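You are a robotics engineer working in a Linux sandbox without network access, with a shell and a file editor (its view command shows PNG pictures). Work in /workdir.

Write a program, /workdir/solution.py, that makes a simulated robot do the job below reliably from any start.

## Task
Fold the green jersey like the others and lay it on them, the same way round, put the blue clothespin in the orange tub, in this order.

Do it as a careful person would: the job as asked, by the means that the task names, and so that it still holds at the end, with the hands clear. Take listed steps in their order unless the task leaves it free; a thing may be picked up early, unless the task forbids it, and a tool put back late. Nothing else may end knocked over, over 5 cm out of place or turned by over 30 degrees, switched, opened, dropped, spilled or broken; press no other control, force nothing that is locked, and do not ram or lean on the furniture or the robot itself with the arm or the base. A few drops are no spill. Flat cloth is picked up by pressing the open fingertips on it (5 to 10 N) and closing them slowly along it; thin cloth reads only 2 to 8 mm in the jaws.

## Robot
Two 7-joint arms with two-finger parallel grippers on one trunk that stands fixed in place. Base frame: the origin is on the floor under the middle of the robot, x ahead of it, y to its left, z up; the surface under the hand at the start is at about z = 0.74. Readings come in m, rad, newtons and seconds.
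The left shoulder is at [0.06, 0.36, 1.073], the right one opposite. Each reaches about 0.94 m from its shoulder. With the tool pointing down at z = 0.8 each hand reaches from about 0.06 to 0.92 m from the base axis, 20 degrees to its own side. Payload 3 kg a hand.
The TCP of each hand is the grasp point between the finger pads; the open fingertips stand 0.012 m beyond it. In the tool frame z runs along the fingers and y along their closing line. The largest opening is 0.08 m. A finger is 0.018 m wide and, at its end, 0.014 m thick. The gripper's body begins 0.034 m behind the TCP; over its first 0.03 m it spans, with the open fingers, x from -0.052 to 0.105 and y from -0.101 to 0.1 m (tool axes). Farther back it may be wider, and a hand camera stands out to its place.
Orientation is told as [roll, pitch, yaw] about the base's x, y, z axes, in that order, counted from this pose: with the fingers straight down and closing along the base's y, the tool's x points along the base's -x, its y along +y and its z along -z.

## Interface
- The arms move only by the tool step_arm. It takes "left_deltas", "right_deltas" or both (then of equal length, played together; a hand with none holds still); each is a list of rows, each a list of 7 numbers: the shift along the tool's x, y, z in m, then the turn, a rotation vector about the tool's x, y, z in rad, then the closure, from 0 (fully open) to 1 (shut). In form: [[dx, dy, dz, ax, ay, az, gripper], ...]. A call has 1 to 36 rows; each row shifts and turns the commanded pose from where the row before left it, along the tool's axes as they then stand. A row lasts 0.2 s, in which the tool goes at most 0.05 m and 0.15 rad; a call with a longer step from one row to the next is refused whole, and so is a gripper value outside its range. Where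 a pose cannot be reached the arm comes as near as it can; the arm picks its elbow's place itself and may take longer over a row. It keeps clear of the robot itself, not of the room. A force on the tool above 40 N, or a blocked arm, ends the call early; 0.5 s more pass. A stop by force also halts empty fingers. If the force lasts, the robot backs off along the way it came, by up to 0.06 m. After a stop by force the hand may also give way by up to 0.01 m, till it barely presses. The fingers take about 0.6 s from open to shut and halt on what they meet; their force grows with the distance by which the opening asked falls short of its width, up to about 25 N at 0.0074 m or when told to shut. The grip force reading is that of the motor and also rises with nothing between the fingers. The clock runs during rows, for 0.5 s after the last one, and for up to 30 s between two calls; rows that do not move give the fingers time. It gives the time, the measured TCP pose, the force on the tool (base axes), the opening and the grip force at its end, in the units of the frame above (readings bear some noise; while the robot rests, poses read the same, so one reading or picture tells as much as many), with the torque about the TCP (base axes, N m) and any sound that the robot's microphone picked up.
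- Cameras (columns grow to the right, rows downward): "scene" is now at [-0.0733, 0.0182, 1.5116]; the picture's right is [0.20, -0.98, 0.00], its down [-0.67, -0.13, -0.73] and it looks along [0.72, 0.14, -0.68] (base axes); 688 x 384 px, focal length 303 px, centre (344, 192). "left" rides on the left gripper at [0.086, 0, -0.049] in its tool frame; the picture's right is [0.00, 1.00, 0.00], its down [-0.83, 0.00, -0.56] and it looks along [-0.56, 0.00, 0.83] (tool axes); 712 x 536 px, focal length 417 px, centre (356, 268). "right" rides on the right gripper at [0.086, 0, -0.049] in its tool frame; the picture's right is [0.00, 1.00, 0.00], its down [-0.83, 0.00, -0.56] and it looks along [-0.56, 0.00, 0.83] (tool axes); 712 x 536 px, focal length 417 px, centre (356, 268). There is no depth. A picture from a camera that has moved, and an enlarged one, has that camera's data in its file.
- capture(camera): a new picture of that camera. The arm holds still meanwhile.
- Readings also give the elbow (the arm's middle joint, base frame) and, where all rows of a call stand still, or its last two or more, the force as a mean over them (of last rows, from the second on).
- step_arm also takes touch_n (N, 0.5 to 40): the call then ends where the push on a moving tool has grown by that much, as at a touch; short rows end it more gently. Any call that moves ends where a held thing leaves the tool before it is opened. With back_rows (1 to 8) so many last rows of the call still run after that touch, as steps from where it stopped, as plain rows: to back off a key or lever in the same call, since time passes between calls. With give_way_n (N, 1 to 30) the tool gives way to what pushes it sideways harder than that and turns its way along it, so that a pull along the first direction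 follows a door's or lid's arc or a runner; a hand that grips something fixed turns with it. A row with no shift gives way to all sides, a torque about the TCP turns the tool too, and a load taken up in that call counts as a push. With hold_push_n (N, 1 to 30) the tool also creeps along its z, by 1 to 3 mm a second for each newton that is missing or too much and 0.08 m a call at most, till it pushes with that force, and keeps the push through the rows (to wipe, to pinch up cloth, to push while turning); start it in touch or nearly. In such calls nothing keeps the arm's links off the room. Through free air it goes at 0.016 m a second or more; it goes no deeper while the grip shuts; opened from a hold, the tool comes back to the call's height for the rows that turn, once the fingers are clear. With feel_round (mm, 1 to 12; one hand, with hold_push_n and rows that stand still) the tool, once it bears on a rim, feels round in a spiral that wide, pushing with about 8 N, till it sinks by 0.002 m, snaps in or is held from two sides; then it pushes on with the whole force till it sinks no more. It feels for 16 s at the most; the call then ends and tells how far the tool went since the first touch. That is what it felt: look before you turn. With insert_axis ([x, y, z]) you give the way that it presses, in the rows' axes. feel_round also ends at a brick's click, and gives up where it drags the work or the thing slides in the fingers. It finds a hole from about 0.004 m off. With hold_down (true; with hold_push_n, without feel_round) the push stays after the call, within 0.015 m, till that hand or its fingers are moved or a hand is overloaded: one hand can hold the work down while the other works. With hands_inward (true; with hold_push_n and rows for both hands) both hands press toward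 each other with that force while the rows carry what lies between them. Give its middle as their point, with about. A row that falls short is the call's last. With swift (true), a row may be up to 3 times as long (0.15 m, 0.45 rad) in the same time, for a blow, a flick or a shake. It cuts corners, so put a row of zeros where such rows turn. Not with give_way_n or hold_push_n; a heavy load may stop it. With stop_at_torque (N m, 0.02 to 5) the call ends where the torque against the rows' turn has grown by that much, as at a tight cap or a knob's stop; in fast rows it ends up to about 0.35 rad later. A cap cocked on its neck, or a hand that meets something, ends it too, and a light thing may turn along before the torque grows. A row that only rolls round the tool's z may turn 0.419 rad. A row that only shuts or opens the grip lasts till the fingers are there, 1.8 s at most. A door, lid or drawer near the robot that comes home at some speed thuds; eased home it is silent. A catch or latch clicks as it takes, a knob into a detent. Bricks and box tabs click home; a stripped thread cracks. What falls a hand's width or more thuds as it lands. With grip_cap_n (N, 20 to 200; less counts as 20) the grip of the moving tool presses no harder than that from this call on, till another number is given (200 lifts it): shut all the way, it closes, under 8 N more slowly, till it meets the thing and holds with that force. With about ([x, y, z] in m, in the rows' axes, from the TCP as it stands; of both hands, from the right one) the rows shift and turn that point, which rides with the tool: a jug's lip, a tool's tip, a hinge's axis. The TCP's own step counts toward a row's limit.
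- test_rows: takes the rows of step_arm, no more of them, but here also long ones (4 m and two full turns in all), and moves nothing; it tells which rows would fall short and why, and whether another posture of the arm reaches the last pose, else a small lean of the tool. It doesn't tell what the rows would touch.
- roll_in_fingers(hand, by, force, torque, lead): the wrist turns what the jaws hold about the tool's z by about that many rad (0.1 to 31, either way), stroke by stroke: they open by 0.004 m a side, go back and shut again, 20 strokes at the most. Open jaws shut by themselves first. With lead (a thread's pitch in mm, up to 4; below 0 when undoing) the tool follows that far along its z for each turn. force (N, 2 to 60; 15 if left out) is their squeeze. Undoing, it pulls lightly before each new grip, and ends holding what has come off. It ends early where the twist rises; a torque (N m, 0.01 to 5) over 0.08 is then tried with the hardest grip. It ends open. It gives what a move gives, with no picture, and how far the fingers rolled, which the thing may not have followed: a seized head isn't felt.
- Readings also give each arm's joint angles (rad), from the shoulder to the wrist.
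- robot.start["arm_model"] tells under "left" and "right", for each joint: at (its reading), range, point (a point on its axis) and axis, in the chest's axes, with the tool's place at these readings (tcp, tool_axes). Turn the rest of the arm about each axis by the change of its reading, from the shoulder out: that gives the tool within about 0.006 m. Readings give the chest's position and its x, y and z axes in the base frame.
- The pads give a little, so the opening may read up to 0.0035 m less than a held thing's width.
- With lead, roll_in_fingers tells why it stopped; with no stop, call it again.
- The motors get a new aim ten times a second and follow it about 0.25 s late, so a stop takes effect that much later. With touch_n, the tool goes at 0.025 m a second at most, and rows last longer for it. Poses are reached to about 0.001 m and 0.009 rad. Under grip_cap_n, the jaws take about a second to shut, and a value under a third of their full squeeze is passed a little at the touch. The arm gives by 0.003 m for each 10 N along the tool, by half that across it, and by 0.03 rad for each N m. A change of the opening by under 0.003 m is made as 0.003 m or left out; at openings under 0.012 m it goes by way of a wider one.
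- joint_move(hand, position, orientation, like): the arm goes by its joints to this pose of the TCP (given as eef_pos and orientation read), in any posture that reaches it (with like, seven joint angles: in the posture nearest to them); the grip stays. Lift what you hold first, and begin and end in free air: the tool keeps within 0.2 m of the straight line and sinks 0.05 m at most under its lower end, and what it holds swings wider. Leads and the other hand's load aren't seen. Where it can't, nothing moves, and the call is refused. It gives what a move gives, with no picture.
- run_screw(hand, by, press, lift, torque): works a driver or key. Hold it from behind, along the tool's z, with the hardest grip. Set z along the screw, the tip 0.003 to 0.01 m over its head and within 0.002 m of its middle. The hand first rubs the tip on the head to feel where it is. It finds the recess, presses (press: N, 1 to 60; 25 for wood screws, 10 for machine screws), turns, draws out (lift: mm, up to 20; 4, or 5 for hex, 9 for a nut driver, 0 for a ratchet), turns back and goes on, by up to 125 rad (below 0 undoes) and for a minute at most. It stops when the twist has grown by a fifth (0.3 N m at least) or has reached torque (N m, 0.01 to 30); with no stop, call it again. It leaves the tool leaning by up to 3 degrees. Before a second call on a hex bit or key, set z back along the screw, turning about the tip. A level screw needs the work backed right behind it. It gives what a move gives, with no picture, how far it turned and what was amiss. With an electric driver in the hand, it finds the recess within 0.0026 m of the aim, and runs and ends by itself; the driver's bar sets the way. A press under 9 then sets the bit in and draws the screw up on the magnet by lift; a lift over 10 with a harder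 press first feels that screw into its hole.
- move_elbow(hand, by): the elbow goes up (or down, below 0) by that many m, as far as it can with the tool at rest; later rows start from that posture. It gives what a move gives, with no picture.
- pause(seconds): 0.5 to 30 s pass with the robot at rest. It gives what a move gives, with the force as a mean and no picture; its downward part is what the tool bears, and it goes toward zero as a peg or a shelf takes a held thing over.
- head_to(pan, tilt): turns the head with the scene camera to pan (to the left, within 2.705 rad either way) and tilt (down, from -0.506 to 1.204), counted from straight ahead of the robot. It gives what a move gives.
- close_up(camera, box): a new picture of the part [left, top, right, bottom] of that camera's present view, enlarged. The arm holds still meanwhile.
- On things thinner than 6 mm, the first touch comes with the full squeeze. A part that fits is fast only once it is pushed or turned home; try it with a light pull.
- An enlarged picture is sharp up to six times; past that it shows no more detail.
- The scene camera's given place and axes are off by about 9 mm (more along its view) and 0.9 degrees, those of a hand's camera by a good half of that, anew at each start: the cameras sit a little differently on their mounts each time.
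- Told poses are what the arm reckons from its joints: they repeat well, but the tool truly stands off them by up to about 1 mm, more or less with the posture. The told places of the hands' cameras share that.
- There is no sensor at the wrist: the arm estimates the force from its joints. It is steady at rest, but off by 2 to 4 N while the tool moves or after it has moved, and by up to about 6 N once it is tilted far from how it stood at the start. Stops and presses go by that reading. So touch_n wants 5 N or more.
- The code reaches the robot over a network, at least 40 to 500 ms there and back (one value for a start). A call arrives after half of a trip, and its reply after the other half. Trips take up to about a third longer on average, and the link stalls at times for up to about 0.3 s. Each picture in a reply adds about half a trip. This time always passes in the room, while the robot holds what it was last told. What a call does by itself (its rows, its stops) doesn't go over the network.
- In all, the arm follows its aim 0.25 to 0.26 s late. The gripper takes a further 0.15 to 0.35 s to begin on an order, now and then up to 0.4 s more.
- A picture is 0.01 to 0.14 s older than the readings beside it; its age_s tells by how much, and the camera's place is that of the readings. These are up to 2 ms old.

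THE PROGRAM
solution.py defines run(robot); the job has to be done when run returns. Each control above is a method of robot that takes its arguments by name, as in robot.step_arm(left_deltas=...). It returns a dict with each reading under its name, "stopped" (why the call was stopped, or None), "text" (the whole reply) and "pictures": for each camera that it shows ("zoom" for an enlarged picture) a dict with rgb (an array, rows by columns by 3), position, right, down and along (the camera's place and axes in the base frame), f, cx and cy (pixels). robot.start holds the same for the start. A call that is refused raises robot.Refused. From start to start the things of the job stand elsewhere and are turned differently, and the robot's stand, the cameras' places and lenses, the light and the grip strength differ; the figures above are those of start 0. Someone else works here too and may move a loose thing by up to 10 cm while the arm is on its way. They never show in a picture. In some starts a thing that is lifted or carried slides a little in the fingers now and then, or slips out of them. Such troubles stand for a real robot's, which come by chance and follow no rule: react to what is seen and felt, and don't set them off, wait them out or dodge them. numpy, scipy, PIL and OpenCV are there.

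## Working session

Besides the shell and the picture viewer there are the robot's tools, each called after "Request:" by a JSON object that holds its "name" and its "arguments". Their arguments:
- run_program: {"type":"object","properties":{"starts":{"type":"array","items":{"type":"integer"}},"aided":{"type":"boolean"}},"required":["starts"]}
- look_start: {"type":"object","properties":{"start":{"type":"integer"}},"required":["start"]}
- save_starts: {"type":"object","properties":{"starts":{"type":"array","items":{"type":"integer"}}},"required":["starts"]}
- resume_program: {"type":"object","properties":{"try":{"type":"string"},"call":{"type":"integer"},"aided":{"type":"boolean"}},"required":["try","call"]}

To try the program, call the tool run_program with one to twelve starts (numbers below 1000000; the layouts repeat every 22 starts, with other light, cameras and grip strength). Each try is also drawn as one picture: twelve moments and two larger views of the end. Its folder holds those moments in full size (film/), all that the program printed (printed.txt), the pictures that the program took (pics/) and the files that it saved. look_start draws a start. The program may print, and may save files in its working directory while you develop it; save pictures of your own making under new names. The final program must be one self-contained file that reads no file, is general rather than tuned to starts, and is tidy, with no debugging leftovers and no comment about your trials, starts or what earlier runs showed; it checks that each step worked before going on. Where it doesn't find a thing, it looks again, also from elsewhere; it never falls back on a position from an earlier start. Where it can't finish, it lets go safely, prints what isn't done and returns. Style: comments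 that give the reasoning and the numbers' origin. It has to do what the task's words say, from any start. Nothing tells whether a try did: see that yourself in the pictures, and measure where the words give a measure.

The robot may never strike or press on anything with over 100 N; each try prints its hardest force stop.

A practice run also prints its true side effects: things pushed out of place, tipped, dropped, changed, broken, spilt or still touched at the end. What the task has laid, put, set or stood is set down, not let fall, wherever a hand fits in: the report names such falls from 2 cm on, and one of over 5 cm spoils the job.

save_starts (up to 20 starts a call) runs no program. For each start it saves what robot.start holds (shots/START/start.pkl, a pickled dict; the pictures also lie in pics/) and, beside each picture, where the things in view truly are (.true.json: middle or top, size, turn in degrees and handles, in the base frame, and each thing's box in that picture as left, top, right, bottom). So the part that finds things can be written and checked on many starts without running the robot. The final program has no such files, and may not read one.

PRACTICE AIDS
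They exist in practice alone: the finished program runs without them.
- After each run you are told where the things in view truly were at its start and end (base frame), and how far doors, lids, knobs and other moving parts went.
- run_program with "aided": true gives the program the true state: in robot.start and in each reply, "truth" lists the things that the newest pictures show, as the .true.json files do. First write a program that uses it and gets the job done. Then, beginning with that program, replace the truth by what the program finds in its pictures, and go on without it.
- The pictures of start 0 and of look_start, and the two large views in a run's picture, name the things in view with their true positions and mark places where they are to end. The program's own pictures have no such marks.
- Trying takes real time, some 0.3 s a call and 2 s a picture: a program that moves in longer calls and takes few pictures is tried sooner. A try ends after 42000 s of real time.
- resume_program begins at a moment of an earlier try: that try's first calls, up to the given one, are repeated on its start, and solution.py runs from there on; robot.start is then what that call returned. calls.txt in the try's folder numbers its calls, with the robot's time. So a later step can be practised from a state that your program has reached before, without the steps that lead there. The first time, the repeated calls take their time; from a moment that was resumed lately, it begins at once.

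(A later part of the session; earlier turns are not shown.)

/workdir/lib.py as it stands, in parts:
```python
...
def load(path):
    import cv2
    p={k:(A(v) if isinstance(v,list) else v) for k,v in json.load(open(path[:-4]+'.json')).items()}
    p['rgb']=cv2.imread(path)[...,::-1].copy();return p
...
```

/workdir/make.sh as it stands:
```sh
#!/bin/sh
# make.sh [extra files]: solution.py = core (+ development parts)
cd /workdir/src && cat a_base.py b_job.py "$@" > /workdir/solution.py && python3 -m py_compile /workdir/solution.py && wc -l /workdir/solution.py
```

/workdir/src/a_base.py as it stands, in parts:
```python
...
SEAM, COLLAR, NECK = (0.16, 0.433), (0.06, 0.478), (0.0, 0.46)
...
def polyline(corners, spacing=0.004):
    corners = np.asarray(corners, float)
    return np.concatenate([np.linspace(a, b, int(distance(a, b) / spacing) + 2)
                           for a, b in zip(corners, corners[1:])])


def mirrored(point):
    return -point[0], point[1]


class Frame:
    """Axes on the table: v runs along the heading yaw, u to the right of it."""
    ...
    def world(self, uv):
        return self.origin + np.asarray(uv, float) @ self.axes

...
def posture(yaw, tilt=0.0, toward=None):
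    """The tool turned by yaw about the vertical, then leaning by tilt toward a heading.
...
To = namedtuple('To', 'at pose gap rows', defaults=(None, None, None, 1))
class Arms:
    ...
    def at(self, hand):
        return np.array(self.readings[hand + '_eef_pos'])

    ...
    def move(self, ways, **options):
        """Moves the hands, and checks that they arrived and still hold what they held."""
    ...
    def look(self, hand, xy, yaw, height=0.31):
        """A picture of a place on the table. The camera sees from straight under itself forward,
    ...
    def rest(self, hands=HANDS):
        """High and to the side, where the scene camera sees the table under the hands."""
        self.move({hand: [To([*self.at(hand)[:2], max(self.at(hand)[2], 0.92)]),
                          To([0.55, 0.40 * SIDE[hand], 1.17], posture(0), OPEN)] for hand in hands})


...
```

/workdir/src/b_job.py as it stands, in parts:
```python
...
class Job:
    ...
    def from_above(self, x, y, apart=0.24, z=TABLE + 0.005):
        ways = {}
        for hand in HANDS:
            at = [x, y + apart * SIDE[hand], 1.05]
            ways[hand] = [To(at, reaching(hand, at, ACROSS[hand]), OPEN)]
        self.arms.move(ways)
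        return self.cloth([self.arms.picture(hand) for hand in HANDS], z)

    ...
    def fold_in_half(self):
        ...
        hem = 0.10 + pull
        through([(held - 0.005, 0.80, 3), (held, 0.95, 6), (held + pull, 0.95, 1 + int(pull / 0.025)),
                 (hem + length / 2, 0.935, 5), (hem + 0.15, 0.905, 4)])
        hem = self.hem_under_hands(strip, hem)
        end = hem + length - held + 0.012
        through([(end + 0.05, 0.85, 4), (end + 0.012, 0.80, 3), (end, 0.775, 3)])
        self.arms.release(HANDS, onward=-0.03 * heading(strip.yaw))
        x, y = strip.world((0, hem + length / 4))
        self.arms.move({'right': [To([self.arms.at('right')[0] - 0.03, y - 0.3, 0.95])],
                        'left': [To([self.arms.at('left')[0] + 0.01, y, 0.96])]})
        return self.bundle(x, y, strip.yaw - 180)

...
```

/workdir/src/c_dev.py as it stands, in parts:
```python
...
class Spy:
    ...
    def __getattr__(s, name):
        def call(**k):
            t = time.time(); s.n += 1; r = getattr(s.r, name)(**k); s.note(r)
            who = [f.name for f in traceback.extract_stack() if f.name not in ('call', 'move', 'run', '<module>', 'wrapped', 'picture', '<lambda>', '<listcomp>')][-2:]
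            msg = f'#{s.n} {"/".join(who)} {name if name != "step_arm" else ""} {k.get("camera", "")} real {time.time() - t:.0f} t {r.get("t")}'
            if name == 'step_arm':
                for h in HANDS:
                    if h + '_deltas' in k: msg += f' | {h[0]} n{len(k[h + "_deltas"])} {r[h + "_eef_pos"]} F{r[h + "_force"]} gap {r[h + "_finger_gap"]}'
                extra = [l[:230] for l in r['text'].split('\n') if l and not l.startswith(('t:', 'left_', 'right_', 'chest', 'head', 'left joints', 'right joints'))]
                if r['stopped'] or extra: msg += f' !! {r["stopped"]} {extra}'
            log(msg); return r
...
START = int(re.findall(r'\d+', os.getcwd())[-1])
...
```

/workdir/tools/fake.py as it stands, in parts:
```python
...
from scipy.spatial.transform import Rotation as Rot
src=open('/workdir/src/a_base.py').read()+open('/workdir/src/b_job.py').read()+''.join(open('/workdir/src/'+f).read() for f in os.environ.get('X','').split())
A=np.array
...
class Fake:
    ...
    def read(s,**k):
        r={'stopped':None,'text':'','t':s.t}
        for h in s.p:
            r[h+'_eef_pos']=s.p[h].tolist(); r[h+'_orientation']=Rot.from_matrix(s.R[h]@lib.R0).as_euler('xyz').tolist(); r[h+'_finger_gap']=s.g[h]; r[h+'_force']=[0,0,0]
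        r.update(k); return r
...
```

```bash
cd /workdir; X=e_var.py python3 tools/fake.py 3 19 9 0 7 8 17 2 18 4 16 6 2>&1 | grep -v "parked\|^PLAN\|^PILE" | cut -c1-330
```

```text
   hold [ 0.089      -0.01831253] turn 105.99366365466994
LAID [-2.12126392e-03 -6.46451356e-05] -0.14085811762856792 [0.20508842 0.23053059] [0.21143728 0.23161027]
== 3 t 259 hem -0.240 front 0.508 ends [-0.79  0.49] pile [ 0.755 -0.471] 16 tub off 0.005 pin [-0.011 -0.002]
     bundle/from_above {'right': (0.504, 0.266, 1.19, [0.633, -0.188, 1.05], [-2.4, -0.8, 2.0, 0.9, -2.4, -0.6, 1.6], [5])}
     locate_pile/look {'right': (0.608, 0.317, 1.46, [0.714, -0.439, 1.05], [-2.9, -1.0, 1.6, 0.6, -1.9, -0.6, 1.2], [0, 5])}
     _fold/slide {'right': (1.143, 0.65, 2.47, [0.544, 0.026, 0.93], [-2.9, -1.7, -1.3, 3.0, -1.6, 2.0, 2.1], [0, 1, 3, 6])}
     slide/pinch {'right': (1.335, 0.74, 2.98, [0.544, 0.026, 0.852], [-2.9, -1.0, -1.7, 3.0, -2.3, 0.7, 2.1], [0, 3, 6])}
     _fold/slide {'right': (0.515, 0.392, 0.62, [0.711, -0.352, 0.84], [-2.9, -0.8, -2.9, 1.3, -2.9, -0.6, -3.4], [0, 2, 4, 5])}
     _fold/slide {'right': (0.6, 0.467, 0.66, [0.729, -0.427, 0.839], [-2.9, -0.7, -2.9, 1.6, -2.9, -0.6, -3.6], [0, 2, 4, 5])}
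     _fold/slide {'right': (0.652, 0.525, 0.63, [0.743, -0.483, 0.826], [-2.9, -0.7, -2.9, 1.7, -2.9, -0.6, -3.6], [0, 2, 4, 5, 6])}
     _fold/slide {'right': (0.724, 0.604, 0.6, [0.761, -0.558, 0.801], [-2.9, -0.7, -2.9, 1.8, -2.9, -0.6, -3.6], [0, 2, 4, 5, 6])}
     slide/release {'right': (0.749, 0.629, 0.6, [0.767, -0.582, 0.803], [-2.9, -0.7, -2.9, 1.8, -2.9, -0.6, -3.6], [0, 2, 4, 5, 6])}
     check_on_pile/look {'right': (0.894, 0.676, 1.09, [0.755, -0.564, 1.05], [-2.9, -0.1, -2.8, 2.1, -2.5, -0.6, -3.6], [0, 5, 6])}
     _fold/rest {'right': (0.896, 0.679, 1.09, [0.755, -0.564, 1.05], [-2.9, -0.1, -2.8, 2.1, -2.5, -0.6, -3.6], [0, 5, 6])}
     rest {'right': (0.615, 0.402, 1.07, [0.55, -0.4, 1.17], [-2.9, 0.1, -2.9, 1.7, -2.8, -0.6, -3.2], [0, 2, 5])}
   hold [ 0.089      -0.02332117] turn 111.07288772153697
LAID [-0.00202549  0.00033365] -0.03675147436521797 [0.20533425 0.23018107] [0.21094234 0.23134911]
== 19 t 239 hem -0.228 front 0.509 ends [-0.69  0.59] pile [ 0.759 -0.394] 21 tub off 0.000 pin [-0.011  0.002]
     bundle/from_above {'right': (0.506, 0.267, 1.19, [0.634, -0.189, 1.05], [-2.4, -0.8, 2.0, 0.9, -2.4, -0.6, 1.6], [5])}
     locate_pile/look {'right': (0.613, 0.319, 1.47, [0.723, -0.401, 1.05], [-2.8, -1.0, 1.5, 0.6, -1.8, -0.6, 1.2], [5])}
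     _fold/slide {'right': (1.148, 0.655, 2.47, [0.546, 0.031, 0.93], [-2.9, -1.7, -1.3, 3.0, -1.6, 2.0, 2.1], [0, 1, 3, 6])}
     slide/pinch {'right': (1.349, 0.745, 3.02, [0.546, 0.031, 0.852], [-2.9, -0.9, -1.7, 3.0, -2.3, 0.6, 2.1], [0, 3, 6])}
     _fold/slide {'right': (0.517, 0.336, 0.91, [0.71, -0.272, 0.87], [-2.9, -1.0, -2.9, 0.8, -2.9, -0.6, -3.2], [0, 2, 4, 5])}
     _fold/slide {'right': (0.546, 0.397, 0.74, [0.731, -0.348, 0.869], [-2.9, -0.9, -2.9, 1.1, -2.9, -0.6, -3.4], [0, 2, 4, 5])}
     _fold/slide {'right': (0.584, 0.452, 0.66, [0.747, -0.405, 0.841], [-2.9, -0.8, -2.9, 1.3, -2.9, -0.6, -3.6], [0, 2, 4, 5])}
     _fold/slide {'right': (0.651, 0.532, 0.59, [0.768, -0.481, 0.801], [-2.9, -0.8, -2.9, 1.5, -2.9, -0.6, -3.6], [0, 2, 4, 5, 6])}
     slide/release {'right': (0.682, 0.555, 0.64, [0.776, -0.505, 0.861], [-2.9, -0.7, -2.9, 1.5, -2.9, -0.6, -3.6], [0, 2, 4, 5, 6])}
     check_on_pile/look {'right': (0.761, 0.565, 0.98, [0.759, -0.487, 1.05], [-2.9, -0.1, -2.9, 2.1, -2.7, -0.6, -3.6], [0, 2, 5, 6])}
     _fold/rest {'right': (0.822, 0.604, 1.09, [0.759, -0.487, 1.05], [-2.9, 0.1, -2.9, 2.4, -2.5, -0.6, -3.6], [0, 2, 5, 6])}
     rest {'right': (0.616, 0.402, 1.07, [0.55, -0.4, 1.17], [-2.9, 0.1, -2.9, 1.7, -2.8, -0.6, -3.2], [0, 2, 5])}
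   hold [ 0.089      -0.01530929] turn 105.93760314557159
LAID [-0.00214515 -0.0001535 ] -0.08479760853020935 [0.20508842 0.23043125] [0.21126737 0.23145243]
== 9 t 242 hem -0.240 front 0.510 ends [-0.79  0.49] pile [ 0.767 -0.419] 16 tub off 0.000 pin [-0.011  0.002]
   hold [ 0.089      -0.01511897] turn 111.14725228666464
LAID [-0.00195076  0.00013686] -0.20764724987560612 [0.2050181  0.23036378] [0.21107706 0.23165099]
== 0 t 245 hem -0.098 front 0.509 ends [-0.59  0.69] pile [ 0.787 -0.263] 21 tub off 0.005 pin [-0.011 -0.002]
   hold [ 0.088      -0.02493311] turn 102.8917404211553
LAID [-0.00236827  0.00051264] 0.2039234461966828 [0.20513289 0.23040024] [0.21167189 0.23142113]
== 7 t 240 hem -0.240 front 0.509 ends [-0.79  0.49] pile [ 0.692 -0.51 ] 13 tub off 0.000 pin [-0.011  0.001]
     bundle/from_above {'right': (0.506, 0.267, 1.19, [0.634, -0.188, 1.05], [-2.4, -0.8, 2.0, 0.9, -2.4, -0.6, 1.6], [5])}
     locate_pile/look {'right': (0.618, 0.336, 1.41, [0.692, -0.603, 1.05], [-2.9, -1.0, 1.7, 0.6, -1.9, -0.6, 1.0], [0, 5])}
     _fold/slide {'right': (1.334, 0.709, 3.13, [0.612, -0.253, 0.984], [-2.3, -1.7, -0.3, 1.2, -2.2, -0.6, 2.1], [1, 5, 6])}
     slide/pinch {'right': (1.337, 0.743, 2.97, [0.546, 0.033, 0.852], [-2.9, -1.0, -1.7, 3.0, -2.3, 0.7, 2.1], [0, 3, 6])}
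     _fold/slide {'right': (0.515, 0.44, 0.38, [0.667, -0.379, 0.87], [-2.9, -0.6, -2.9, 1.9, -2.7, -0.6, -3.6], [0, 2, 5, 6])}
     _fold/slide {'right': (0.594, 0.512, 0.41, [0.674, -0.459, 0.869], [-2.9, -0.5, -2.9, 2.1, -2.7, -0.6, -3.6], [0, 2, 5, 6])}
     _fold/slide {'right': (0.656, 0.554, 0.51, [0.68, -0.518, 0.841], [-2.9, -0.5, -2.9, 2.2, -2.8, -0.6, -3.6], [0, 2, 5, 6])}
     _fold/slide {'right': (0.741, 0.619, 0.61, [0.687, -0.598, 0.801], [-2.9, -0.5, -2.9, 2.3, -2.9, -0.6, -3.6], [0, 2, 4, 5, 6])}
     slide/release {'right': (0.766, 0.642, 0.62, [0.692, -0.622, 0.803], [-2.9, -0.5, -2.9, 2.3, -2.9, -0.6, -3.6], [0, 2, 4, 5, 6])}
     check_on_pile/look {'right': (0.885, 0.658, 1.13, [0.692, -0.603, 1.05], [-2.9, -0.2, -2.9, 2.0, -2.5, -0.6, -3.6], [0, 2, 5, 6])}
     _fold/rest {'right': (0.885, 0.658, 1.13, [0.692, -0.603, 1.05], [-2.9, -0.2, -2.9, 2.0, -2.5, -0.6, -3.6], [0, 2, 5, 6])}
     rest {'right': (0.616, 0.402, 1.07, [0.55, -0.4, 1.17], [-2.9, 0.1, -2.9, 1.7, -2.8, -0.6, -3.2], [0, 2, 5])}
   hold [ 0.088      -0.02580094] turn 109.18039455500065
LAID [-2.01877225e-03 -5.96088598e-05] -0.32754304737147777 [0.20510458 0.23057663] [0.21074554 0.23173351]
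== 8 t 240 hem -0.276 front 0.509 ends [-0.89  0.38] pile [ 0.751 -0.652] 19 tub off 0.000 pin [-0.011 -0.002]
     bundle/from_above {'right': (0.505, 0.267, 1.19, [0.634, -0.189, 1.05], [-2.4, -0.8, 2.0, 0.9, -2.4, -0.6, 1.6], [5])}
     locate_pile/look {'right': (0.649, 0.405, 1.22, [0.75, -0.744, 1.05], [-2.9, -1.1, 1.7, 0.6, -1.7, -0.6, 0.9], [0, 5])}
     _fold/slide {'right': (1.151, 0.655, 2.48, [0.546, 0.034, 0.93], [-2.9, -1.7, -1.3, 3.0, -1.6, 2.0, 2.1], [0, 1, 3])}
     slide/pinch {'right': (1.331, 0.742, 2.95, [0.546, 0.034, 0.852], [-2.9, -1.0, -1.7, 3.0, -2.2, 0.7, 2.1], [0, 3, 6])}
     _fold/slide {'right': (0.669, 0.554, 0.58, [0.722, -0.53, 0.9], [-2.9, -0.4, -2.9, 1.9, -2.9, -0.6, -3.6], [0, 2, 4, 5, 6])}
     _fold/slide {'right': (0.736, 0.627, 0.55, [0.734, -0.606, 0.895], [-2.9, -0.3, -2.9, 2.1, -2.9, -0.6, -3.6], [0, 2, 4, 5, 6])}
     _fold/slide {'right': (0.792, 0.685, 0.54, [0.742, -0.663, 0.854], [-2.9, -0.4, -2.9, 2.2, -2.9, -0.6, -3.6], [0, 2, 4, 5, 6])}
     _fold/slide {'right': (0.876, 0.763, 0.56, [0.754, -0.739, 0.801], [-2.9, -0.4, -2.9, 2.3, -2.9, -0.6, -3.6], [0, 2, 4, 5, 6])}
     slide/release {'right': (0.9, 0.787, 0.56, [0.762, -0.763, 0.803], [-2.9, -0.4, -2.9, 2.4, -2.9, -0.6, -3.6], [0, 2, 4, 5, 6])}
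     check_on_pile/look {'right': (1.012, 0.794, 1.09, [0.751, -0.745, 1.05], [-2.9, -0.0, -2.9, 2.2, -2.6, -0.6, -3.6], [0, 2, 5, 6])}
     _fold/rest {'right': (1.012, 0.794, 1.09, [0.751, -0.745, 1.05], [-2.9, -0.0, -2.9, 2.2, -2.6, -0.6, -3.6], [0, 2, 5, 6])}
     rest {'right': (0.616, 0.402, 1.07, [0.55, -0.4, 1.17], [-2.9, 0.1, -2.9, 1.7, -2.8, -0.6, -3.2], [0, 2, 5])}
   hold [0.088      0.06026999] turn 59.903617370198106
LAID [-0.00186425  0.00033683] 0.032263806243406634 [0.2052432  0.23018554] [0.21043532 0.2314418 ]
== 17 t 240 hem -0.168 front 0.509 ends [-0.69  0.58] pile [ 0.73  -0.341] -30 tub off 0.000 pin [-0.011  0.002]
   hold [0.088      0.04971112] turn 68.99503568908787
LAID [-1.95155629e-03 -4.79059510e-05] 0.20990665598486657 [0.20480759 0.2305235 ] [0.21125192 0.23160729]
== 2 t 235 hem -0.240 front 0.509 ends [-0.79  0.49] pile [ 0.773 -0.421] -21 tub off 0.000 pin [-0.011 -0.002]
     bundle/from_above {'right': (0.505, 0.267, 1.19, [0.634, -0.188, 1.05], [-2.4, -0.8, 2.0, 0.9, -2.4, -0.6, 1.6], [5])}
     locate_pile/look {'right': (0.615, 0.315, 1.5, [0.739, -0.433, 1.05], [-2.9, -1.1, 1.4, 0.6, -1.7, -0.6, 1.2], [0, 5])}
     _fold/slide {'right': (1.27, 0.66, 3.05, [0.654, -0.267, 0.987], [-2.3, -1.7, -0.2, 1.0, -1.9, -0.6, 2.1], [5, 6])}
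     slide/pinch {'right': (1.28, 0.74, 2.7, [0.546, -0.042, 0.891], [-2.9, -1.4, -1.5, 3.0, -1.7, 1.2, 2.1], [0, 3, 6])}
     _fold/slide {'right': (0.535, 0.33, 1.03, [0.717, -0.257, 0.86], [-2.9, -1.1, -2.9, 0.6, -2.9, -0.6, -2.4], [0, 2, 4, 5])}
     _fold/slide {'right': (0.561, 0.402, 0.8, [0.743, -0.35, 0.86], [-2.9, -1.0, -2.9, 0.9, -2.9, -0.6, -2.6], [0, 2, 4, 5])}
     _fold/slide {'right': (0.611, 0.474, 0.68, [0.764, -0.424, 0.836], [-2.9, -0.9, -2.9, 1.3, -2.9, -0.6, -2.9], [0, 2, 4, 5])}
     _fold/slide {'right': (0.749, 0.577, 0.86, [0.79, -0.517, 0.801], [-2.9, -0.8, -2.9, 1.6, -2.9, -0.6, -3.3], [0, 2, 4, 5])}
     slide/release {'right': (0.799, 0.598, 1.01, [0.781, -0.54, 0.803], [-2.9, -0.7, -2.9, 1.8, -2.9, -0.6, -3.5], [0, 2, 4, 5])}
     check_on_pile/look {'right': (0.795, 0.594, 1.0, [0.773, -0.514, 1.05], [-2.9, -0.2, -2.9, 2.0, -2.7, -0.6, -3.6], [0, 2, 5, 6])}
     _fold/rest {'right': (0.817, 0.614, 1.02, [0.773, -0.514, 1.05], [-2.9, 0.0, -2.9, 2.3, -2.6, -0.6, -3.6], [0, 2, 5, 6])}
     rest {'right': (0.615, 0.402, 1.07, [0.55, -0.4, 1.17], [-2.9, 0.1, -2.9, 1.7, -2.8, -0.6, -3.2], [0, 2, 5])}
   hold [0.088 0.   ] turn 108.43495022943671 -90.00000000000003 18.434950229436673
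LAID [-2.21352074e-03  9.44907740e-05] 0.006529951879599594 [0.20554697 0.23071159] [0.21124019 0.23115852]
== 18 t 237 hem -0.276 front 0.509 ends [-0.89  0.38] pile [ 0.688 -0.547] 18 tub off 0.000 pin [-0.011 -0.002]
     bundle/from_above {'right': (0.505, 0.267, 1.19, [0.634, -0.188, 1.05], [-2.4, -0.8, 2.0, 0.9, -2.4, -0.6, 1.6], [5])}
     locate_pile/look {'right': (0.636, 0.357, 1.4, [0.688, -0.64, 1.05], [-2.9, -1.0, 1.7, 0.6, -1.9, -0.6, 1.0], [0, 5])}
     _fold/hang {'right': (1.035, 0.513, 2.61, [0.617, -0.316, 0.99], [-2.1, -1.7, 0.4, 0.9, -2.0, -0.6, 2.1], [1, 5, 6])}
     hang/pinch {'right': (0.754, 0.409, 1.73, [0.546, 0.008, 0.891], [-1.6, -1.7, 1.3, 2.8, -2.9, 2.4, 1.6], [1, 4])}
     _fold/hang {'right': (0.956, 0.593, 1.81, [0.68, 0.008, 1.008], [-2.1, -1.7, 0.8, 2.9, -2.9, 2.5, 1.6], [1, 4])}
     _fold/hang {'right': (0.834, 0.496, 1.69, [0.658, -0.458, 0.996], [-2.8, -1.7, 0.9, 3.0, -2.9, 2.7, -0.9], [1, 3, 4])}
     _fold/hang {'right': (0.822, 0.473, 1.75, [0.715, -0.627, 0.801], [-2.6, -1.7, 1.3, 2.5, -2.9, 2.2, -1.5], [1, 4])}
     hang/release {'right': (0.857, 0.501, 1.78, [0.722, -0.651, 0.861], [-2.7, -1.7, 1.2, 2.6, -2.9, 2.2, -1.5], [1, 4])}
     check_on_pile/look {'right': (0.89, 0.533, 1.78, [0.707, -0.646, 0.945], [-2.9, -1.7, 1.0, 2.8, -2.9, 2.4, -2.0], [0, 1, 4])}
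     _fold/rest {'right': (0.751, 0.485, 1.33, [0.688, -0.64, 1.05], [-2.9, -1.7, 0.4, 2.3, -2.9, 3.0, -2.3], [0, 1, 4])}
     rest {'right': (0.369, 0.241, 0.64, [0.55, -0.4, 1.17], [-2.9, -1.7, 0.2, 2.2, -2.6, 3.1, 0.4], [0, 1, 5])}
   hold [0.076 0.   ] turn 95.9785183344386 -90.00000000000003 5.978518334438581
LAID [-0.00273479  0.00057995] -0.3249729458445927 [0.20490946 0.2304094 ] [0.2118187  0.23166784]
== 4 t 248 hem -0.226 front 0.509 ends [-0.69  0.59] pile [ 0.761 -0.368] 6 tub off 0.000 pin [-0.011 -0.001]
     bundle/from_above {'right': (0.506, 0.267, 1.19, [0.634, -0.188, 1.05], [-2.4, -0.8, 2.0, 0.9, -2.4, -0.6, 1.6], [5])}
     locate_pile/look {'right': (0.614, 0.319, 1.48, [0.725, -0.383, 1.05], [-2.8, -1.0, 1.5, 0.6, -1.8, -0.6, 1.2], [5])}
     _fold/hang {'right': (1.197, 0.659, 2.69, [0.558, 0.008, 0.93], [-2.9, -1.7, -1.3, 3.0, -1.8, 2.0, 2.1], [0, 1, 3, 6])}
     hang/pinch {'right': (1.332, 0.767, 2.82, [0.558, 0.008, 0.891], [-2.9, -1.5, -1.5, 3.0, -1.5, 1.3, 2.1], [0, 3, 6])}
     _fold/hang {'right': (0.81, 0.471, 1.69, [0.718, -0.133, 0.996], [-2.7, -0.8, -2.9, 0.5, -2.2, -0.6, -1.6], [2, 5])}
     _fold/hang {'right': (0.631, 0.411, 1.1, [0.759, -0.346, 0.915], [-2.9, -1.0, -2.9, 0.5, -2.9, -0.6, -3.0], [0, 2, 4, 5])}
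     _fold/hang {'right': (0.625, 0.418, 1.04, [0.76, -0.357, 0.901], [-2.9, -1.0, -2.9, 0.6, -2.9, -0.6, -3.0], [0, 2, 4, 5])}
     hang/release {'right': (0.664, 0.516, 0.74, [0.771, -0.465, 0.861], [-2.9, -0.7, -2.9, 1.4, -2.9, -0.6, -3.5], [0, 2, 4, 5])}
     check_on_pile/look {'right': (1.051, 0.594, 2.29, [0.761, -0.461, 1.05], [-2.9, -1.7, 0.6, 1.7, -2.6, -0.6, -0.8], [0, 1, 5])}
     _fold/rest {'right': (1.038, 0.537, 2.51, [0.55, -0.4, 1.17], [-2.0, -1.4, 0.4, 1.0, -2.2, -0.6, 2.1], [5, 6])}
     rest {'right': (1.05, 0.543, 2.53, [0.55, -0.4, 1.17], [-2.0, -1.4, 0.4, 1.0, -2.2, -0.6, 2.1], [5, 6])}
   hold [ 0.  -0.1] turn 90.0 0.0 90.0
LAID [-3.00000858e-03 -5.48362722e-09] 0.0 [0.204 0.228] [0.21000004 0.22799999]
== 16 t 242 hem -0.240 front 0.510 ends [-0.79  0.49] pile [ 0.738 -0.541] 0 tub off 0.000 pin [-0.011  0.002]
   hold [ 0.    -0.088] turn 79.98836531140483 -2.842170943040401e-14 79.9883653114048
LAID [-0.00235336  0.00038088] 0.206321807095037 [0.20516827 0.23002178] [0.21195935 0.23124709]
== 6 t 240 hem -0.275 front 0.509 ends [-0.89  0.39] pile [ 0.726 -0.521] -10 tub off 0.000 pin [-0.011 -0.002]
     bundle/from_above {'right': (0.506, 0.267, 1.19, [0.634, -0.188, 1.05], [-2.4, -0.8, 2.0, 0.9, -2.4, -0.6, 1.6], [5])}
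     locate_pile/look {'right': (0.61, 0.32, 1.45, [0.716, -0.571, 1.05], [-2.9, -1.0, 1.6, 0.6, -1.7, -0.6, 1.1], [0, 5])}
     _fold/hang {'right': (1.335, 1.114, 1.1, [0.645, 0.007, 0.945], [1.9, -1.7, -2.9, 0.1, -2.9, -0.6, 2.1], [1, 2, 3, 4, 5, 6])}
     hang/pinch {'right': (0.804, 0.612, 0.96, [0.634, 0.096, 0.891], [2.9, -1.7, -2.9, 0.1, -2.9, -0.6, 2.1], [0, 1, 2, 3, 4, 5, 6])}
     _fold/hang {'right': (0.875, 0.479, 1.98, [0.83, -0.539, 1.02], [2.9, -0.7, -2.9, 0.7, -1.7, -0.6, 1.9], [0, 2, 5])}
     _fold/hang {'right': (0.854, 0.471, 1.91, [0.798, -0.534, 0.971], [2.9, -0.8, -2.9, 0.7, -1.8, -0.6, 1.9], [0, 2, 5])}
     _fold/hang {'right': (0.641, 0.353, 1.44, [0.736, -0.523, 0.915], [2.9, -1.0, -2.9, 0.4, -2.5, -0.6, 1.8], [0, 2, 5])}
     hang/release {'right': (0.371, 0.229, 0.71, [0.643, -0.506, 0.801], [2.9, -1.0, -2.9, 1.1, -2.9, -0.6, 1.6], [0, 2, 4, 5])}
     check_on_pile/look {'right': (0.565, 0.302, 1.31, [0.708, -0.595, 1.019], [2.8, -0.9, -2.9, 0.5, -2.8, -0.6, 1.4], [2, 5])}
     _fold/rest {'right': (0.886, 0.446, 2.2, [0.55, -0.4, 1.17], [0.8, 1.1, -2.4, 0.8, -2.2, -0.6, 2.1], [5, 6])}
     rest {'right': (1.03, 0.532, 2.49, [0.55, -0.4, 1.17], [1.1, 1.4, -2.7, 1.0, -2.2, -0.6, 2.1], [5, 6])}
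```

```bash
cd /workdir; python3 - <<'E'
s=open('src/b_job.py').read()
a="""        self.arms.move({'right': [To([self.arms.at('right')[0] - 0.03, y - 0.3, 0.95])],
"""
b="""        self.arms.move({'right': [To([self.arms.at('right')[0] - 0.03, y - 0.3, 0.95]),
                                  To([x - 0.03, y - 0.3, 1.0], posture(170))],
"""
assert a in s
open('src/b_job.py','w').write(s.replace(a,b))
E
X=e_var.py python3 tools/fake.py 3 19 9 0 7 8 17 2 18 4 16 6 2>&1 | grep -v "parked\|^PLAN\|^PILE\|hold \[\|^LAID" | cut -c1-170 | head -30
```

```text
== 3 t 259 hem -0.240 front 0.508 ends [-0.79  0.49] pile [ 0.755 -0.471] 16 tub off 0.005 pin [-0.011 -0.002]
     _fold/fold_in_half {'right': (0.35, 0.185, 0.82, [0.603, -0.288, 1.0], [-2.4, -0.7, 2.1, 1.3, -2.6, -0.6, -0.1], [5])}
     bundle/from_above {'right': (0.504, 0.266, 1.19, [0.633, -0.188, 1.05], [-2.4, -0.8, 2.0, 0.9, -2.4, -0.6, 1.6], [5])}
     locate_pile/look {'right': (0.608, 0.317, 1.46, [0.714, -0.439, 1.05], [-2.9, -1.0, 1.6, 0.6, -1.9, -0.6, 1.2], [0, 5])}
     _fold/slide {'right': (1.143, 0.65, 2.47, [0.544, 0.026, 0.93], [-2.9, -1.7, -1.3, 3.0, -1.6, 2.0, 2.1], [0, 1, 3, 6])}
     slide/pinch {'right': (1.335, 0.74, 2.98, [0.544, 0.026, 0.852], [-2.9, -1.0, -1.7, 3.0, -2.3, 0.7, 2.1], [0, 3, 6])}
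     _fold/slide {'right': (0.515, 0.392, 0.62, [0.711, -0.352, 0.84], [-2.9, -0.8, -2.9, 1.3, -2.9, -0.6, -3.4], [0, 2, 4, 5])}
     _fold/slide {'right': (0.6, 0.467, 0.66, [0.729, -0.427, 0.839], [-2.9, -0.7, -2.9, 1.6, -2.9, -0.6, -3.6], [0, 2, 4, 5])}
     _fold/slide {'right': (0.652, 0.525, 0.63, [0.743, -0.483, 0.826], [-2.9, -0.7, -2.9, 1.7, -2.9, -0.6, -3.6], [0, 2, 4, 5, 6])}
     _fold/slide {'right': (0.724, 0.604, 0.6, [0.761, -0.558, 0.801], [-2.9, -0.7, -2.9, 1.8, -2.9, -0.6, -3.6], [0, 2, 4, 5, 6])}
     slide/release {'right': (0.749, 0.629, 0.6, [0.767, -0.582, 0.803], [-2.9, -0.7, -2.9, 1.8, -2.9, -0.6, -3.6], [0, 2, 4, 5, 6])}
     check_on_pile/look {'right': (0.894, 0.676, 1.09, [0.755, -0.564, 1.05], [-2.9, -0.1, -2.8, 2.1, -2.5, -0.6, -3.6], [0, 5, 6])}
     _fold/rest {'right': (0.896, 0.679, 1.09, [0.755, -0.564, 1.05], [-2.9, -0.1, -2.8, 2.1, -2.5, -0.6, -3.6], [0, 5, 6])}
     rest {'right': (0.615, 0.402, 1.07, [0.55, -0.4, 1.17], [-2.9, 0.1, -2.9, 1.7, -2.8, -0.6, -3.2], [0, 2, 5])}
== 19 t 240 hem -0.228 front 0.509 ends [-0.69  0.59] pile [ 0.759 -0.394] 21 tub off 0.000 pin [-0.011  0.002]
     _fold/fold_in_half {'right': (0.351, 0.186, 0.83, [0.604, -0.289, 1.0], [-2.4, -0.7, 2.1, 1.3, -2.6, -0.6, -0.1], [5])}
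     bundle/from_above {'right': (0.506, 0.267, 1.19, [0.634, -0.189, 1.05], [-2.4, -0.8, 2.0, 0.9, -2.4, -0.6, 1.6], [5])}
     locate_pile/look {'right': (0.613, 0.319, 1.47, [0.723, -0.401, 1.05], [-2.8, -1.0, 1.5, 0.6, -1.8, -0.6, 1.2], [5])}
     _fold/slide {'right': (1.148, 0.655, 2.47, [0.546, 0.031, 0.93], [-2.9, -1.7, -1.3, 3.0, -1.6, 2.0, 2.1], [0, 1, 3, 6])}
     slide/pinch {'right': (1.349, 0.745, 3.02, [0.546, 0.031, 0.852], [-2.9, -0.9, -1.7, 3.0, -2.3, 0.6, 2.1], [0, 3, 6])}
     _fold/slide {'right': (0.517, 0.336, 0.91, [0.71, -0.272, 0.87], [-2.9, -1.0, -2.9, 0.8, -2.9, -0.6, -3.2], [0, 2, 4, 5])}
     _fold/slide {'right': (0.546, 0.397, 0.74, [0.731, -0.348, 0.869], [-2.9, -0.9, -2.9, 1.1, -2.9, -0.6, -3.4], [0, 2, 4, 5])}
     _fold/slide {'right': (0.584, 0.452, 0.66, [0.747, -0.405, 0.841], [-2.9, -0.8, -2.9, 1.3, -2.9, -0.6, -3.6], [0, 2, 4, 5])}
     _fold/slide {'right': (0.651, 0.532, 0.59, [0.768, -0.481, 0.801], [-2.9, -0.8, -2.9, 1.5, -2.9, -0.6, -3.6], [0, 2, 4, 5, 6])}
     slide/release {'right': (0.682, 0.555, 0.64, [0.776, -0.505, 0.861], [-2.9, -0.7, -2.9, 1.5, -2.9, -0.6, -3.6], [0, 2, 4, 5, 6])}
     check_on_pile/look {'right': (0.761, 0.565, 0.98, [0.759, -0.487, 1.05], [-2.9, -0.1, -2.9, 2.1, -2.7, -0.6, -3.6], [0, 2, 5, 6])}
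     _fold/rest {'right': (0.822, 0.604, 1.09, [0.759, -0.487, 1.05], [-2.9, 0.1, -2.9, 2.4, -2.5, -0.6, -3.6], [0, 2, 5, 6])}
     rest {'right': (0.616, 0.402, 1.07, [0.55, -0.4, 1.17], [-2.9, 0.1, -2.9, 1.7, -2.8, -0.6, -3.2], [0, 2, 5])}
== 9 t 242 hem -0.240 front 0.510 ends [-0.79  0.49] pile [ 0.767 -0.419] 16 tub off 0.000 pin [-0.011  0.002]
     _fold/fold_in_half {'right': (0.352, 0.186, 0.83, [0.605, -0.288, 1.0], [-2.4, -0.7, 2.1, 1.3, -2.6, -0.6, -0.1], [5])}
```

```bash
cd /workdir; Q=1 X=e_var.py python3 tools/fake.py 3 2>&1 | grep -E "take_shoulders|fold_in_half|strip" | sed "s/'left': (\[[^]]*\], \[[^]]*\], \[[^]]*\]),//" | cut -c1-200 | head -14; sed -n 30,45p lib.py; grep -h "right_joint" runs/009_start49/calls.txt | head -2; head -c 600 runs/009_start49/calls.txt; python3 -c "
import pickle;print(pickle.load(open('shots/5/start.pkl','rb'))['arm_model']['right']['range'])"
```

```text
     strip/from_above{ 'right': ([0.64, -0.24, 1.05], [-0.0, -0.0, 90.0], [0.4, 0.1, -0.2, 1.9, 0.0, 1.1, -1.4])}
     fold_in_half/take_shoulders{ 'right': ([0.49, -0.15, 0.93], [0.0, 38.0, -165.0], [0.3, 0.0, 0.1, 2.5, -2.2, 0.0, -0.9])}
     fold_in_half/take_shoulders{'right': ([0.55, 0.21, 0.78], [0.0, 38.0, -165.0], [0.6, 0.9, 0.3, 1.5, -1.5, 0.5, -1.4])}
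     take_shoulders/pinch{ 'right': ([0.55, 0.21, 0.75], [0.0, 38.0, -165.0], [0.8, 1.0, 0.1, 1.5, -1.4, 0.4, -1.3])}
     fold_in_half/through{ 'right': ([0.55, 0.04, 0.9], [0.0, 38.0, -165.0], [0.6, 0.4, 0.1, 2.1, -1.5, 0.2, -1.4])}
     fold_in_half/through{ 'right': ([0.55, -0.07, 0.78], [0.0, 38.0, -165.0], [0.1, 0.6, 0.4, 2.1, -2.3, 0.4, -0.8])}
     fold_in_half/release{ 'right': ([0.55, -0.1, 0.84], [0.0, 38.0, -165.0], [-0.2, 0.5, 0.6, 2.3, -2.2, 0.4, -1.0])}
     _fold/fold_in_half{ 'right': ([0.6, -0.29, 1.0], [0.0, -0.0, 170.0], [-2.4, -0.7, 2.1, 1.3, -2.6, -0.6, -0.1])}
     _fold/fold_in_half {'right': (0.35, 0.185, 0.82, [0.603, -0.288, 1.0], [-2.4, -0.7, 2.1, 1.3, -2.6, -0.6, -0.1], [5])}
            J=np.r_[np.cross(X,pp-P).T,0.3*X.T]
            Ji=J.T@np.linalg.inv(J@J.T+1e-4*np.eye(6))
            u=(q-mid)/half
            dq=Ji@e
            if it<n-8: dq+=(np.eye(7)-Ji@J)@(-0.3*u**5)
            dq*=min(1,0.25/max(1e-9,abs(dq).max()))
            q=np.clip(q+dq,s.rng[:,0],s.rng[:,1])
        pp,RR,P,X=s.fk(q)
        return q,np.linalg.norm(p-pp),np.linalg.norm(m2rv(R@RR.T)),P
def project(pic,P):
    d=A(P)-pic['position'];z=d@pic['along']
    return np.stack([pic['cx']+pic['f']*(d@pic['right'])/z,pic['cy']+pic['f']*(d@pic['down'])/z],-1)
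def ray(pic,uv):
    uv=A(uv,float);return A(pic['along'])+((uv[...,:1]-pic['cx'])*A(pic['right'])+(uv[...,1:]-pic['cy'])*A(pic['down']))/pic['f']
def on_plane(pic,uv,z):
    r=ray(pic,uv);return A(pic['position'])+r*((z-pic['position'][2])/r[...,2:])
1 2.8 s step_arm
2 4.0 s head_to
3 4.0 s close_up
4 5.3 s head_to
5 5.3 s close_up
6 8.1 s step_arm
7 8.2 s capture
8 9.5 s step_arm
9 9.5 s capture
10 12.9 s step_arm
11 16.6 s step_arm
12 16.6 s capture
13 17.5 s step_arm
14 17.5 s capture
15 19.1 s step_arm
16 21.3 s step_arm
17 23.9 s step_arm
18 26.9 s step_arm
19 28.4 s step_arm
20 29.6 s step_arm
21 29.6 s capture
22 31.5 s step_arm
23 31.5 s capture
24 32.3 s step_arm
25 32.4 s capture
26 33.5 s step_arm
27 35.7 s step_arm
28 37.9 s step_arm
29 41.0 s step_arm
30 42.6 s step_arm
31 43.9 s step_arm
32 44.0 s capture
33 46.8 s step_arm
3[[-2.86234, 2.86234], [-1.72788, 1.72788], [-2.86234, 2.86234], [0.10472, 3.03687], [-2.86234, 2.86234], [-0.57596, 3.12414], [-3.64774, 2.07694]]
```

```bash
cd /workdir; python3 - <<'E'
s=open('src/c_dev.py').read()
a="""gap {r[h + "_finger_gap"]}'"""
assert a in s
s=s.replace(a,"""gap {r[h + "_finger_gap"]} q{np.round(r[h + "_joint angles"], 1).tolist()}'""")
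open('src/c_dev.py','w').write(s)
E
cat > src/p_arms.py <<'E'

def run(robot):
    spy = Spy(robot); J = Job(spy); A = J.arms; UP = 0.085
    J.front, J.hem = {0: (0.51, -0.24), 1: (0.51, -0.13), 2: (0.56, -0.3)}[START % 5]
    J.pile = Frame((0.7, -0.5), 10, np.array([0.205, 0.23])); J.width = 0.21
    rows = A.rows
    def lifted(ways):
        return rows({h: [w if w.at is None or w.at[2] > 0.84 else w._replace(at=[*w.at[:2], 0.84 + (w.at[2] - 0.75) * 0.05]) for w in W] for h, W in ways.items()})
    A.rows = lifted
    A.holds = lambda h: A.asked[h] == 0
    A.gap = lambda h: max(0.004, A.readings[h + '_finger_gap'])
    st = Frame((J.front + 0.125, J.hem), 90)
    O = polyline([[.105, 0], [.105, .455], COLLAR, NECK, mirrored(COLLAR), [-.105, .455], [-.105, 0], [.105, 0]], 0.002)
    J.cloth = lambda *a: (st.world(O), None); A.picture = lambda *a: None
    J.hem_under_hands = lambda s, e: e
    def bundle(x, y, yaw):
        J.from_above(x, y, 0.2); A.rest(['left']); A.look('right', J.pile.origin, 90)
        A.move({'right': [To([x - 0.09, y, 0.93], posture(-90), 0.045)]}); A.rest()
    J.bundle = bundle
    try: J.fold_in_half()
    except Setback: pass
E
./make.sh c_dev.py p_arms.py
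```

```text
1286 /workdir/solution.py
```

Request:
{"name": "run_program", "arguments": {"starts": [95,51,7], "aided": true}}

```text
start 95: the program ran to its end; ended at 47 s after 13 calls; force stops 0; side effects: none; picture: runs/012_start95/film.png
truly, at the start (base frame, m): green soccer jersey middle [0.737, -0.136, 0.766], its own corners (two of the hem, then the upper outer ends) [[0.693, -0.176, 0.746], [0.702, -0.124, 0.742], [0.757, -0.164, 0.741], [0.686, 0.001, 0.747]], the middle of its top edge [0.761, -0.086, 0.742], 20% lying open; blue clothespin middle [0.747, 0.258, 0.748], turned -59.0 degrees; pin tub top [0.608, 0.244, 0.744], turned -117.0 degrees; orange tub middle [0.608, 0.244, 0.76], turned -117.0 degrees; yellow clothespin middle [0.629, 0.233, 0.752], turned -121.0 degrees; folded red soccer jersey middle [0.692, -0.508, 0.771], turned -77.0 degrees
truly, at the end (base frame, m): green soccer jersey middle [0.737, -0.136, 0.766], its own corners (two of the hem, then the upper outer ends) [[0.693, -0.176, 0.746], [0.702, -0.124, 0.742], [0.757, -0.164, 0.741], [0.686, 0.001, 0.747]], the middle of its top edge [0.761, -0.086, 0.742], 20% lying open; blue clothespin middle [0.747, 0.258, 0.748], turned -59.0 degrees; pin tub top [0.608, 0.244, 0.744], turned -117.0 degrees; folded red soccer jersey middle [0.692, -0.508, 0.771], turned -77.0 degrees

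start 51: the program ran to its end; ended at 44 s after 13 calls; force stops 0; side effects: none; picture: runs/012_start51/film.png
truly, at the start (base frame, m): green soccer jersey middle [0.737, -0.136, 0.766], its own corners (two of the hem, then the upper outer ends) [[0.693, -0.176, 0.746], [0.702, -0.124, 0.742], [0.757, -0.164, 0.741], [0.686, 0.001, 0.747]], the middle of its top edge [0.761, -0.086, 0.742], 20% lying open; blue clothespin middle [0.747, 0.258, 0.748], turned -59.0 degrees; pin tub top [0.608, 0.244, 0.744], turned -117.0 degrees; orange tub middle [0.608, 0.244, 0.76], turned -117.0 degrees; yellow clothespin middle [0.629, 0.233, 0.752], turned -121.0 degrees
truly, at the end (base frame, m): green soccer jersey middle [0.737, -0.136, 0.766], its own corners (two of the hem, then the upper outer ends) [[0.693, -0.176, 0.746], [0.702, -0.124, 0.742], [0.757, -0.164, 0.741], [0.686, 0.001, 0.747]], the middle of its top edge [0.761, -0.086, 0.742], 20% lying open; blue clothespin middle [0.747, 0.258, 0.748], turned -59.0 degrees; pin tub top [0.608, 0.244, 0.744], turned -117.0 degrees; folded red soccer jersey middle [0.692, -0.508, 0.771], turned -77.0 degrees; orange tub middle [0.608, 0.244, 0.76], turned -117.0 degrees

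start 7: the program ran to its end; ended at 24 s after 8 calls; force stops 0; side effects: none; picture: runs/012_start7/film.png
truly, at the start (base frame, m): green soccer jersey middle [0.737, -0.136, 0.766], its own corners (two of the hem, then the upper outer ends) [[0.693, -0.176, 0.746], [0.702, -0.124, 0.742], [0.757, -0.164, 0.741], [0.686, 0.001, 0.747]], the middle of its top edge [0.761, -0.086, 0.742], 20% lying open; blue clothespin middle [0.747, 0.258, 0.748], turned -59.0 degrees; pin tub top [0.608, 0.244, 0.744], turned -117.0 degrees; orange tub middle [0.608, 0.244, 0.76], turned -117.0 degrees; yellow clothespin middle [0.629, 0.233, 0.752], turned -121.0 degrees; folded red soccer jersey middle [0.692, -0.508, 0.771], turned -77.0 degrees
truly, at the end (base frame, m): green soccer jersey middle [0.737, -0.136, 0.766], its own corners (two of the hem, then the upper outer ends) [[0.693, -0.176, 0.746], [0.702, -0.124, 0.742], [0.757, -0.164, 0.741], [0.686, 0.001, 0.747]], the middle of its top edge [0.761, -0.086, 0.742], 20% lying open; blue clothespin middle [0.747, 0.258, 0.748], turned -59.0 degrees; pin tub top [0.608, 0.244, 0.744], turned -117.0 degrees; yellow clothespin middle [0.629, 0.233, 0.752], turned -121.0 degrees; orange tub middle [0.608, 0.244, 0.76], turned -117.0 degrees; folded red soccer jersey middle [0.692, -0.508, 0.771], turned -77.0 degrees
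```

```bash
cd /workdir; for s in 95 51 7; do grep "^#\|SETB" runs/012_start$s/log.txt | sed 's/F\[[^]]*\]//g; s/| l n[^|]*//; s/real [0-9]* //' | cut -c1-260; done
```

```text
#1 strip/from_above   t 3.0 | r n11 [0.6406, -0.2449, 1.0508]  gap 0.0802 q[0.1, 0.1, 0.1, 1.9, -0.0, 1.1, -1.4]
#2 fold_in_half/take_shoulders   t 6.7 | r n14 [0.489, -0.1491, 0.929]  gap 0.0399 q[-0.0, 0.0, 0.4, 2.5, -2.2, 0.1, -0.9]
#3 fold_in_half/take_shoulders   t 9.2 | r n9 [0.5488, 0.2066, 0.8401]  gap 0.0399 q[0.4, 0.9, 0.6, 1.6, -1.6, 0.7, -1.4]
#4 take_shoulders/pinch   t 12.4 | r n10 [0.549, 0.2076, 0.8398]  gap 0.0 q[0.4, 0.9, 0.6, 1.6, -1.6, 0.7, -1.4]
#5 fold_in_half/through   t 18.0 | r n20 [0.5482, 0.0408, 0.9045]  gap 0.0 q[0.1, 0.5, 0.6, 2.1, -1.6, 0.4, -1.4]
#6 fold_in_half/through   t 20.7 | r n10 [0.5494, -0.0677, 0.8412]  gap 0.0 q[-0.1, 0.5, 0.5, 2.2, -2.1, 0.3, -1.0]
#7 fold_in_half/release   t 23.6 | r n5 [0.5502, -0.0981, 0.9004]  gap 0.03 q[-0.1, 0.3, 0.5, 2.3, -2.0, 0.2, -1.1]
#8 _run_code/fold_in_half   t 28.8 | r n11 [0.6054, -0.291, 1.0004]  gap 0.03 q[-1.2, 0.6, 1.5, 2.1, -0.7, 1.1, -2.4]
#9 bundle/from_above   t 31.9 | r n11 [0.6339, -0.1901, 1.0505]  gap 0.0802 q[-0.8, 0.4, 1.2, 1.9, -0.4, 1.1, -1.0]
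#10 bundle/rest   t 35.0 
#11 bundle/look   t 37.5 | r n9 [0.7, -0.5933, 1.0515]  gap 0.0802 q[-1.1, 0.6, 1.0, 1.5, -0.5, 1.3, -1.6]
#12 fold_in_half/bundle   t 43.4 | r n22 [0.5452, 0.0098, 0.9278]  gap 0.0448 q[1.1, 0.4, -0.5, 2.0, 0.2, 0.8, 2.1]
#13 bundle/rest   t 47.3 | r n12 [0.5483, -0.399, 1.1695]  gap 0.0802 q[0.9, -0.4, -0.8, 2.1, -0.3, 1.3, 0.1]
#1 strip/from_above   t 2.9 | r n11 [0.6401, -0.1352, 1.0497]  gap 0.0799 q[0.3, 0.2, 0.1, 1.8, -0.0, 1.1, -1.2]
#2 fold_in_half/take_shoulders   t 6.6 | r n14 [0.4878, -0.1501, 0.9296]  gap 0.04 q[0.1, 0.0, 0.2, 2.5, -2.2, 0.0, -0.9]
#3 fold_in_half/take_shoulders   t 9.3 | r n11 [0.5512, 0.317, 0.8412]  gap 0.04 q[0.7, 1.1, 0.4, 1.1, -1.3, 0.7, -1.7]
#4 take_shoulders/pinch   t 12.3 | r n10 [0.549, 0.3184, 0.8394]  gap 0.0 q[0.7, 1.1, 0.4, 1.1, -1.3, 0.7, -1.7]
#5 fold_in_half/through   t 16.8 | r n19 [0.5482, 0.1194, 0.9055]  gap 0.0 q[0.4, 0.5, 0.4, 1.9, -1.5, 0.5, -1.4]
#6 fold_in_half/through   t 19.4 | r n10 [0.5488, 0.0123, 0.8415]  gap 0.0 q[0.3, 0.5, 0.3, 2.1, -1.9, 0.3, -1.1]
#7 fold_in_half/release   t 21.4 | r n5 [0.5486, -0.0172, 0.9006]  gap 0.0299 q[0.3, 0.3, 0.3, 2.2, -1.7, 0.2, -1.3]
#8 _run_code/fold_in_half   t 25.5 | r n11 [0.6053, -0.2101, 1.0011]  gap 0.0299 q[-1.0, 0.6, 1.4, 2.1, -0.7, 1.1, -2.2]
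#9 bundle/from_above   t 28.3 | r n11 [0.6351, -0.1112, 1.0498]  gap 0.0796 q[-0.5, 0.5, 1.1, 1.8, -0.4, 1.2, -0.9]
#10 bundle/rest   t 31.3 
#11 bundle/look   t 34.1 | r n11 [0.7005, -0.5923, 1.0486]  gap 0.0796 q[-1.0, 0.6, 0.9, 1.5, -0.5, 1.3, -1.7]
#12 fold_in_half/bundle   t 40.1 | r n22 [0.5492, 0.0889, 0.9294]  gap 0.0464 q[1.3, 0.6, -0.6, 1.7, 0.4, 1.0, 2.1]
#13 bundle/rest   t 44.1 | r n13 [0.5489, -0.3983, 1.1708]  gap 0.0774 q[1.1, -0.4, -1.0, 2.0, -0.4, 1.4, 0.2]
#1 strip/from_above   t 2.9 | r n11 [0.6903, -0.304, 1.0504]  gap 0.08 q[0.0, 0.3, 0.1, 1.8, -0.0, 1.1, -1.5]
#2 fold_in_half/take_shoulders   t 6.7 | r n14 [0.5391, -0.1503, 0.9293]  gap 0.04 q[0.5, 0.1, -0.2, 2.3, -2.2, -0.0, -0.9]
#3 fold_in_half/take_shoulders   t 8.9 | r n8 [0.5994, 0.1472, 0.8418]  gap 0.04 q[0.7, 0.8, 0.1, 1.7, -1.3, 0.3, -1.5]
#4 take_shoulders/pinch   t 12.4 | r n10 [0.599, 0.148, 0.8402]  gap 0.0 q[0.7, 0.8, 0.1, 1.7, -1.3, 0.3, -1.5]
#5 fold_in_half/through   t 17.5 | r n22 [0.5988, 0.0404, 0.9049]  gap 0.0 q[0.5, 0.5, 0.0, 2.0, -1.4, 0.2, -1.5]
#6 fold_in_half/through   t 20.6 | r n10 [0.5988, -0.0684, 0.8417]  gap 0.0 q[0.4, 0.5, -0.0, 2.0, -2.1, 0.1, -0.9]
#7 fold_in_half/release   t 22.8 | r n5 [0.599, -0.0977, 0.9004]  gap 0.0301 q[0.5, 0.4, -0.2, 2.1, -1.9, 0.0, -1.2]
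#8 _run_code/fold_in_half   t 23.9 | r n11 [0.5988, -0.0998, 0.901]  gap 0.0301 q[0.5, 0.4, -0.2, 2.1, -1.9, 0.0, -1.1] !! None ['right hand out of reach, approached as far as the arm can: row 1 (row 1: the arm would meet the other arm; short by 0.039 m and 0.
SETBACK the right hand fell short of its aim
```

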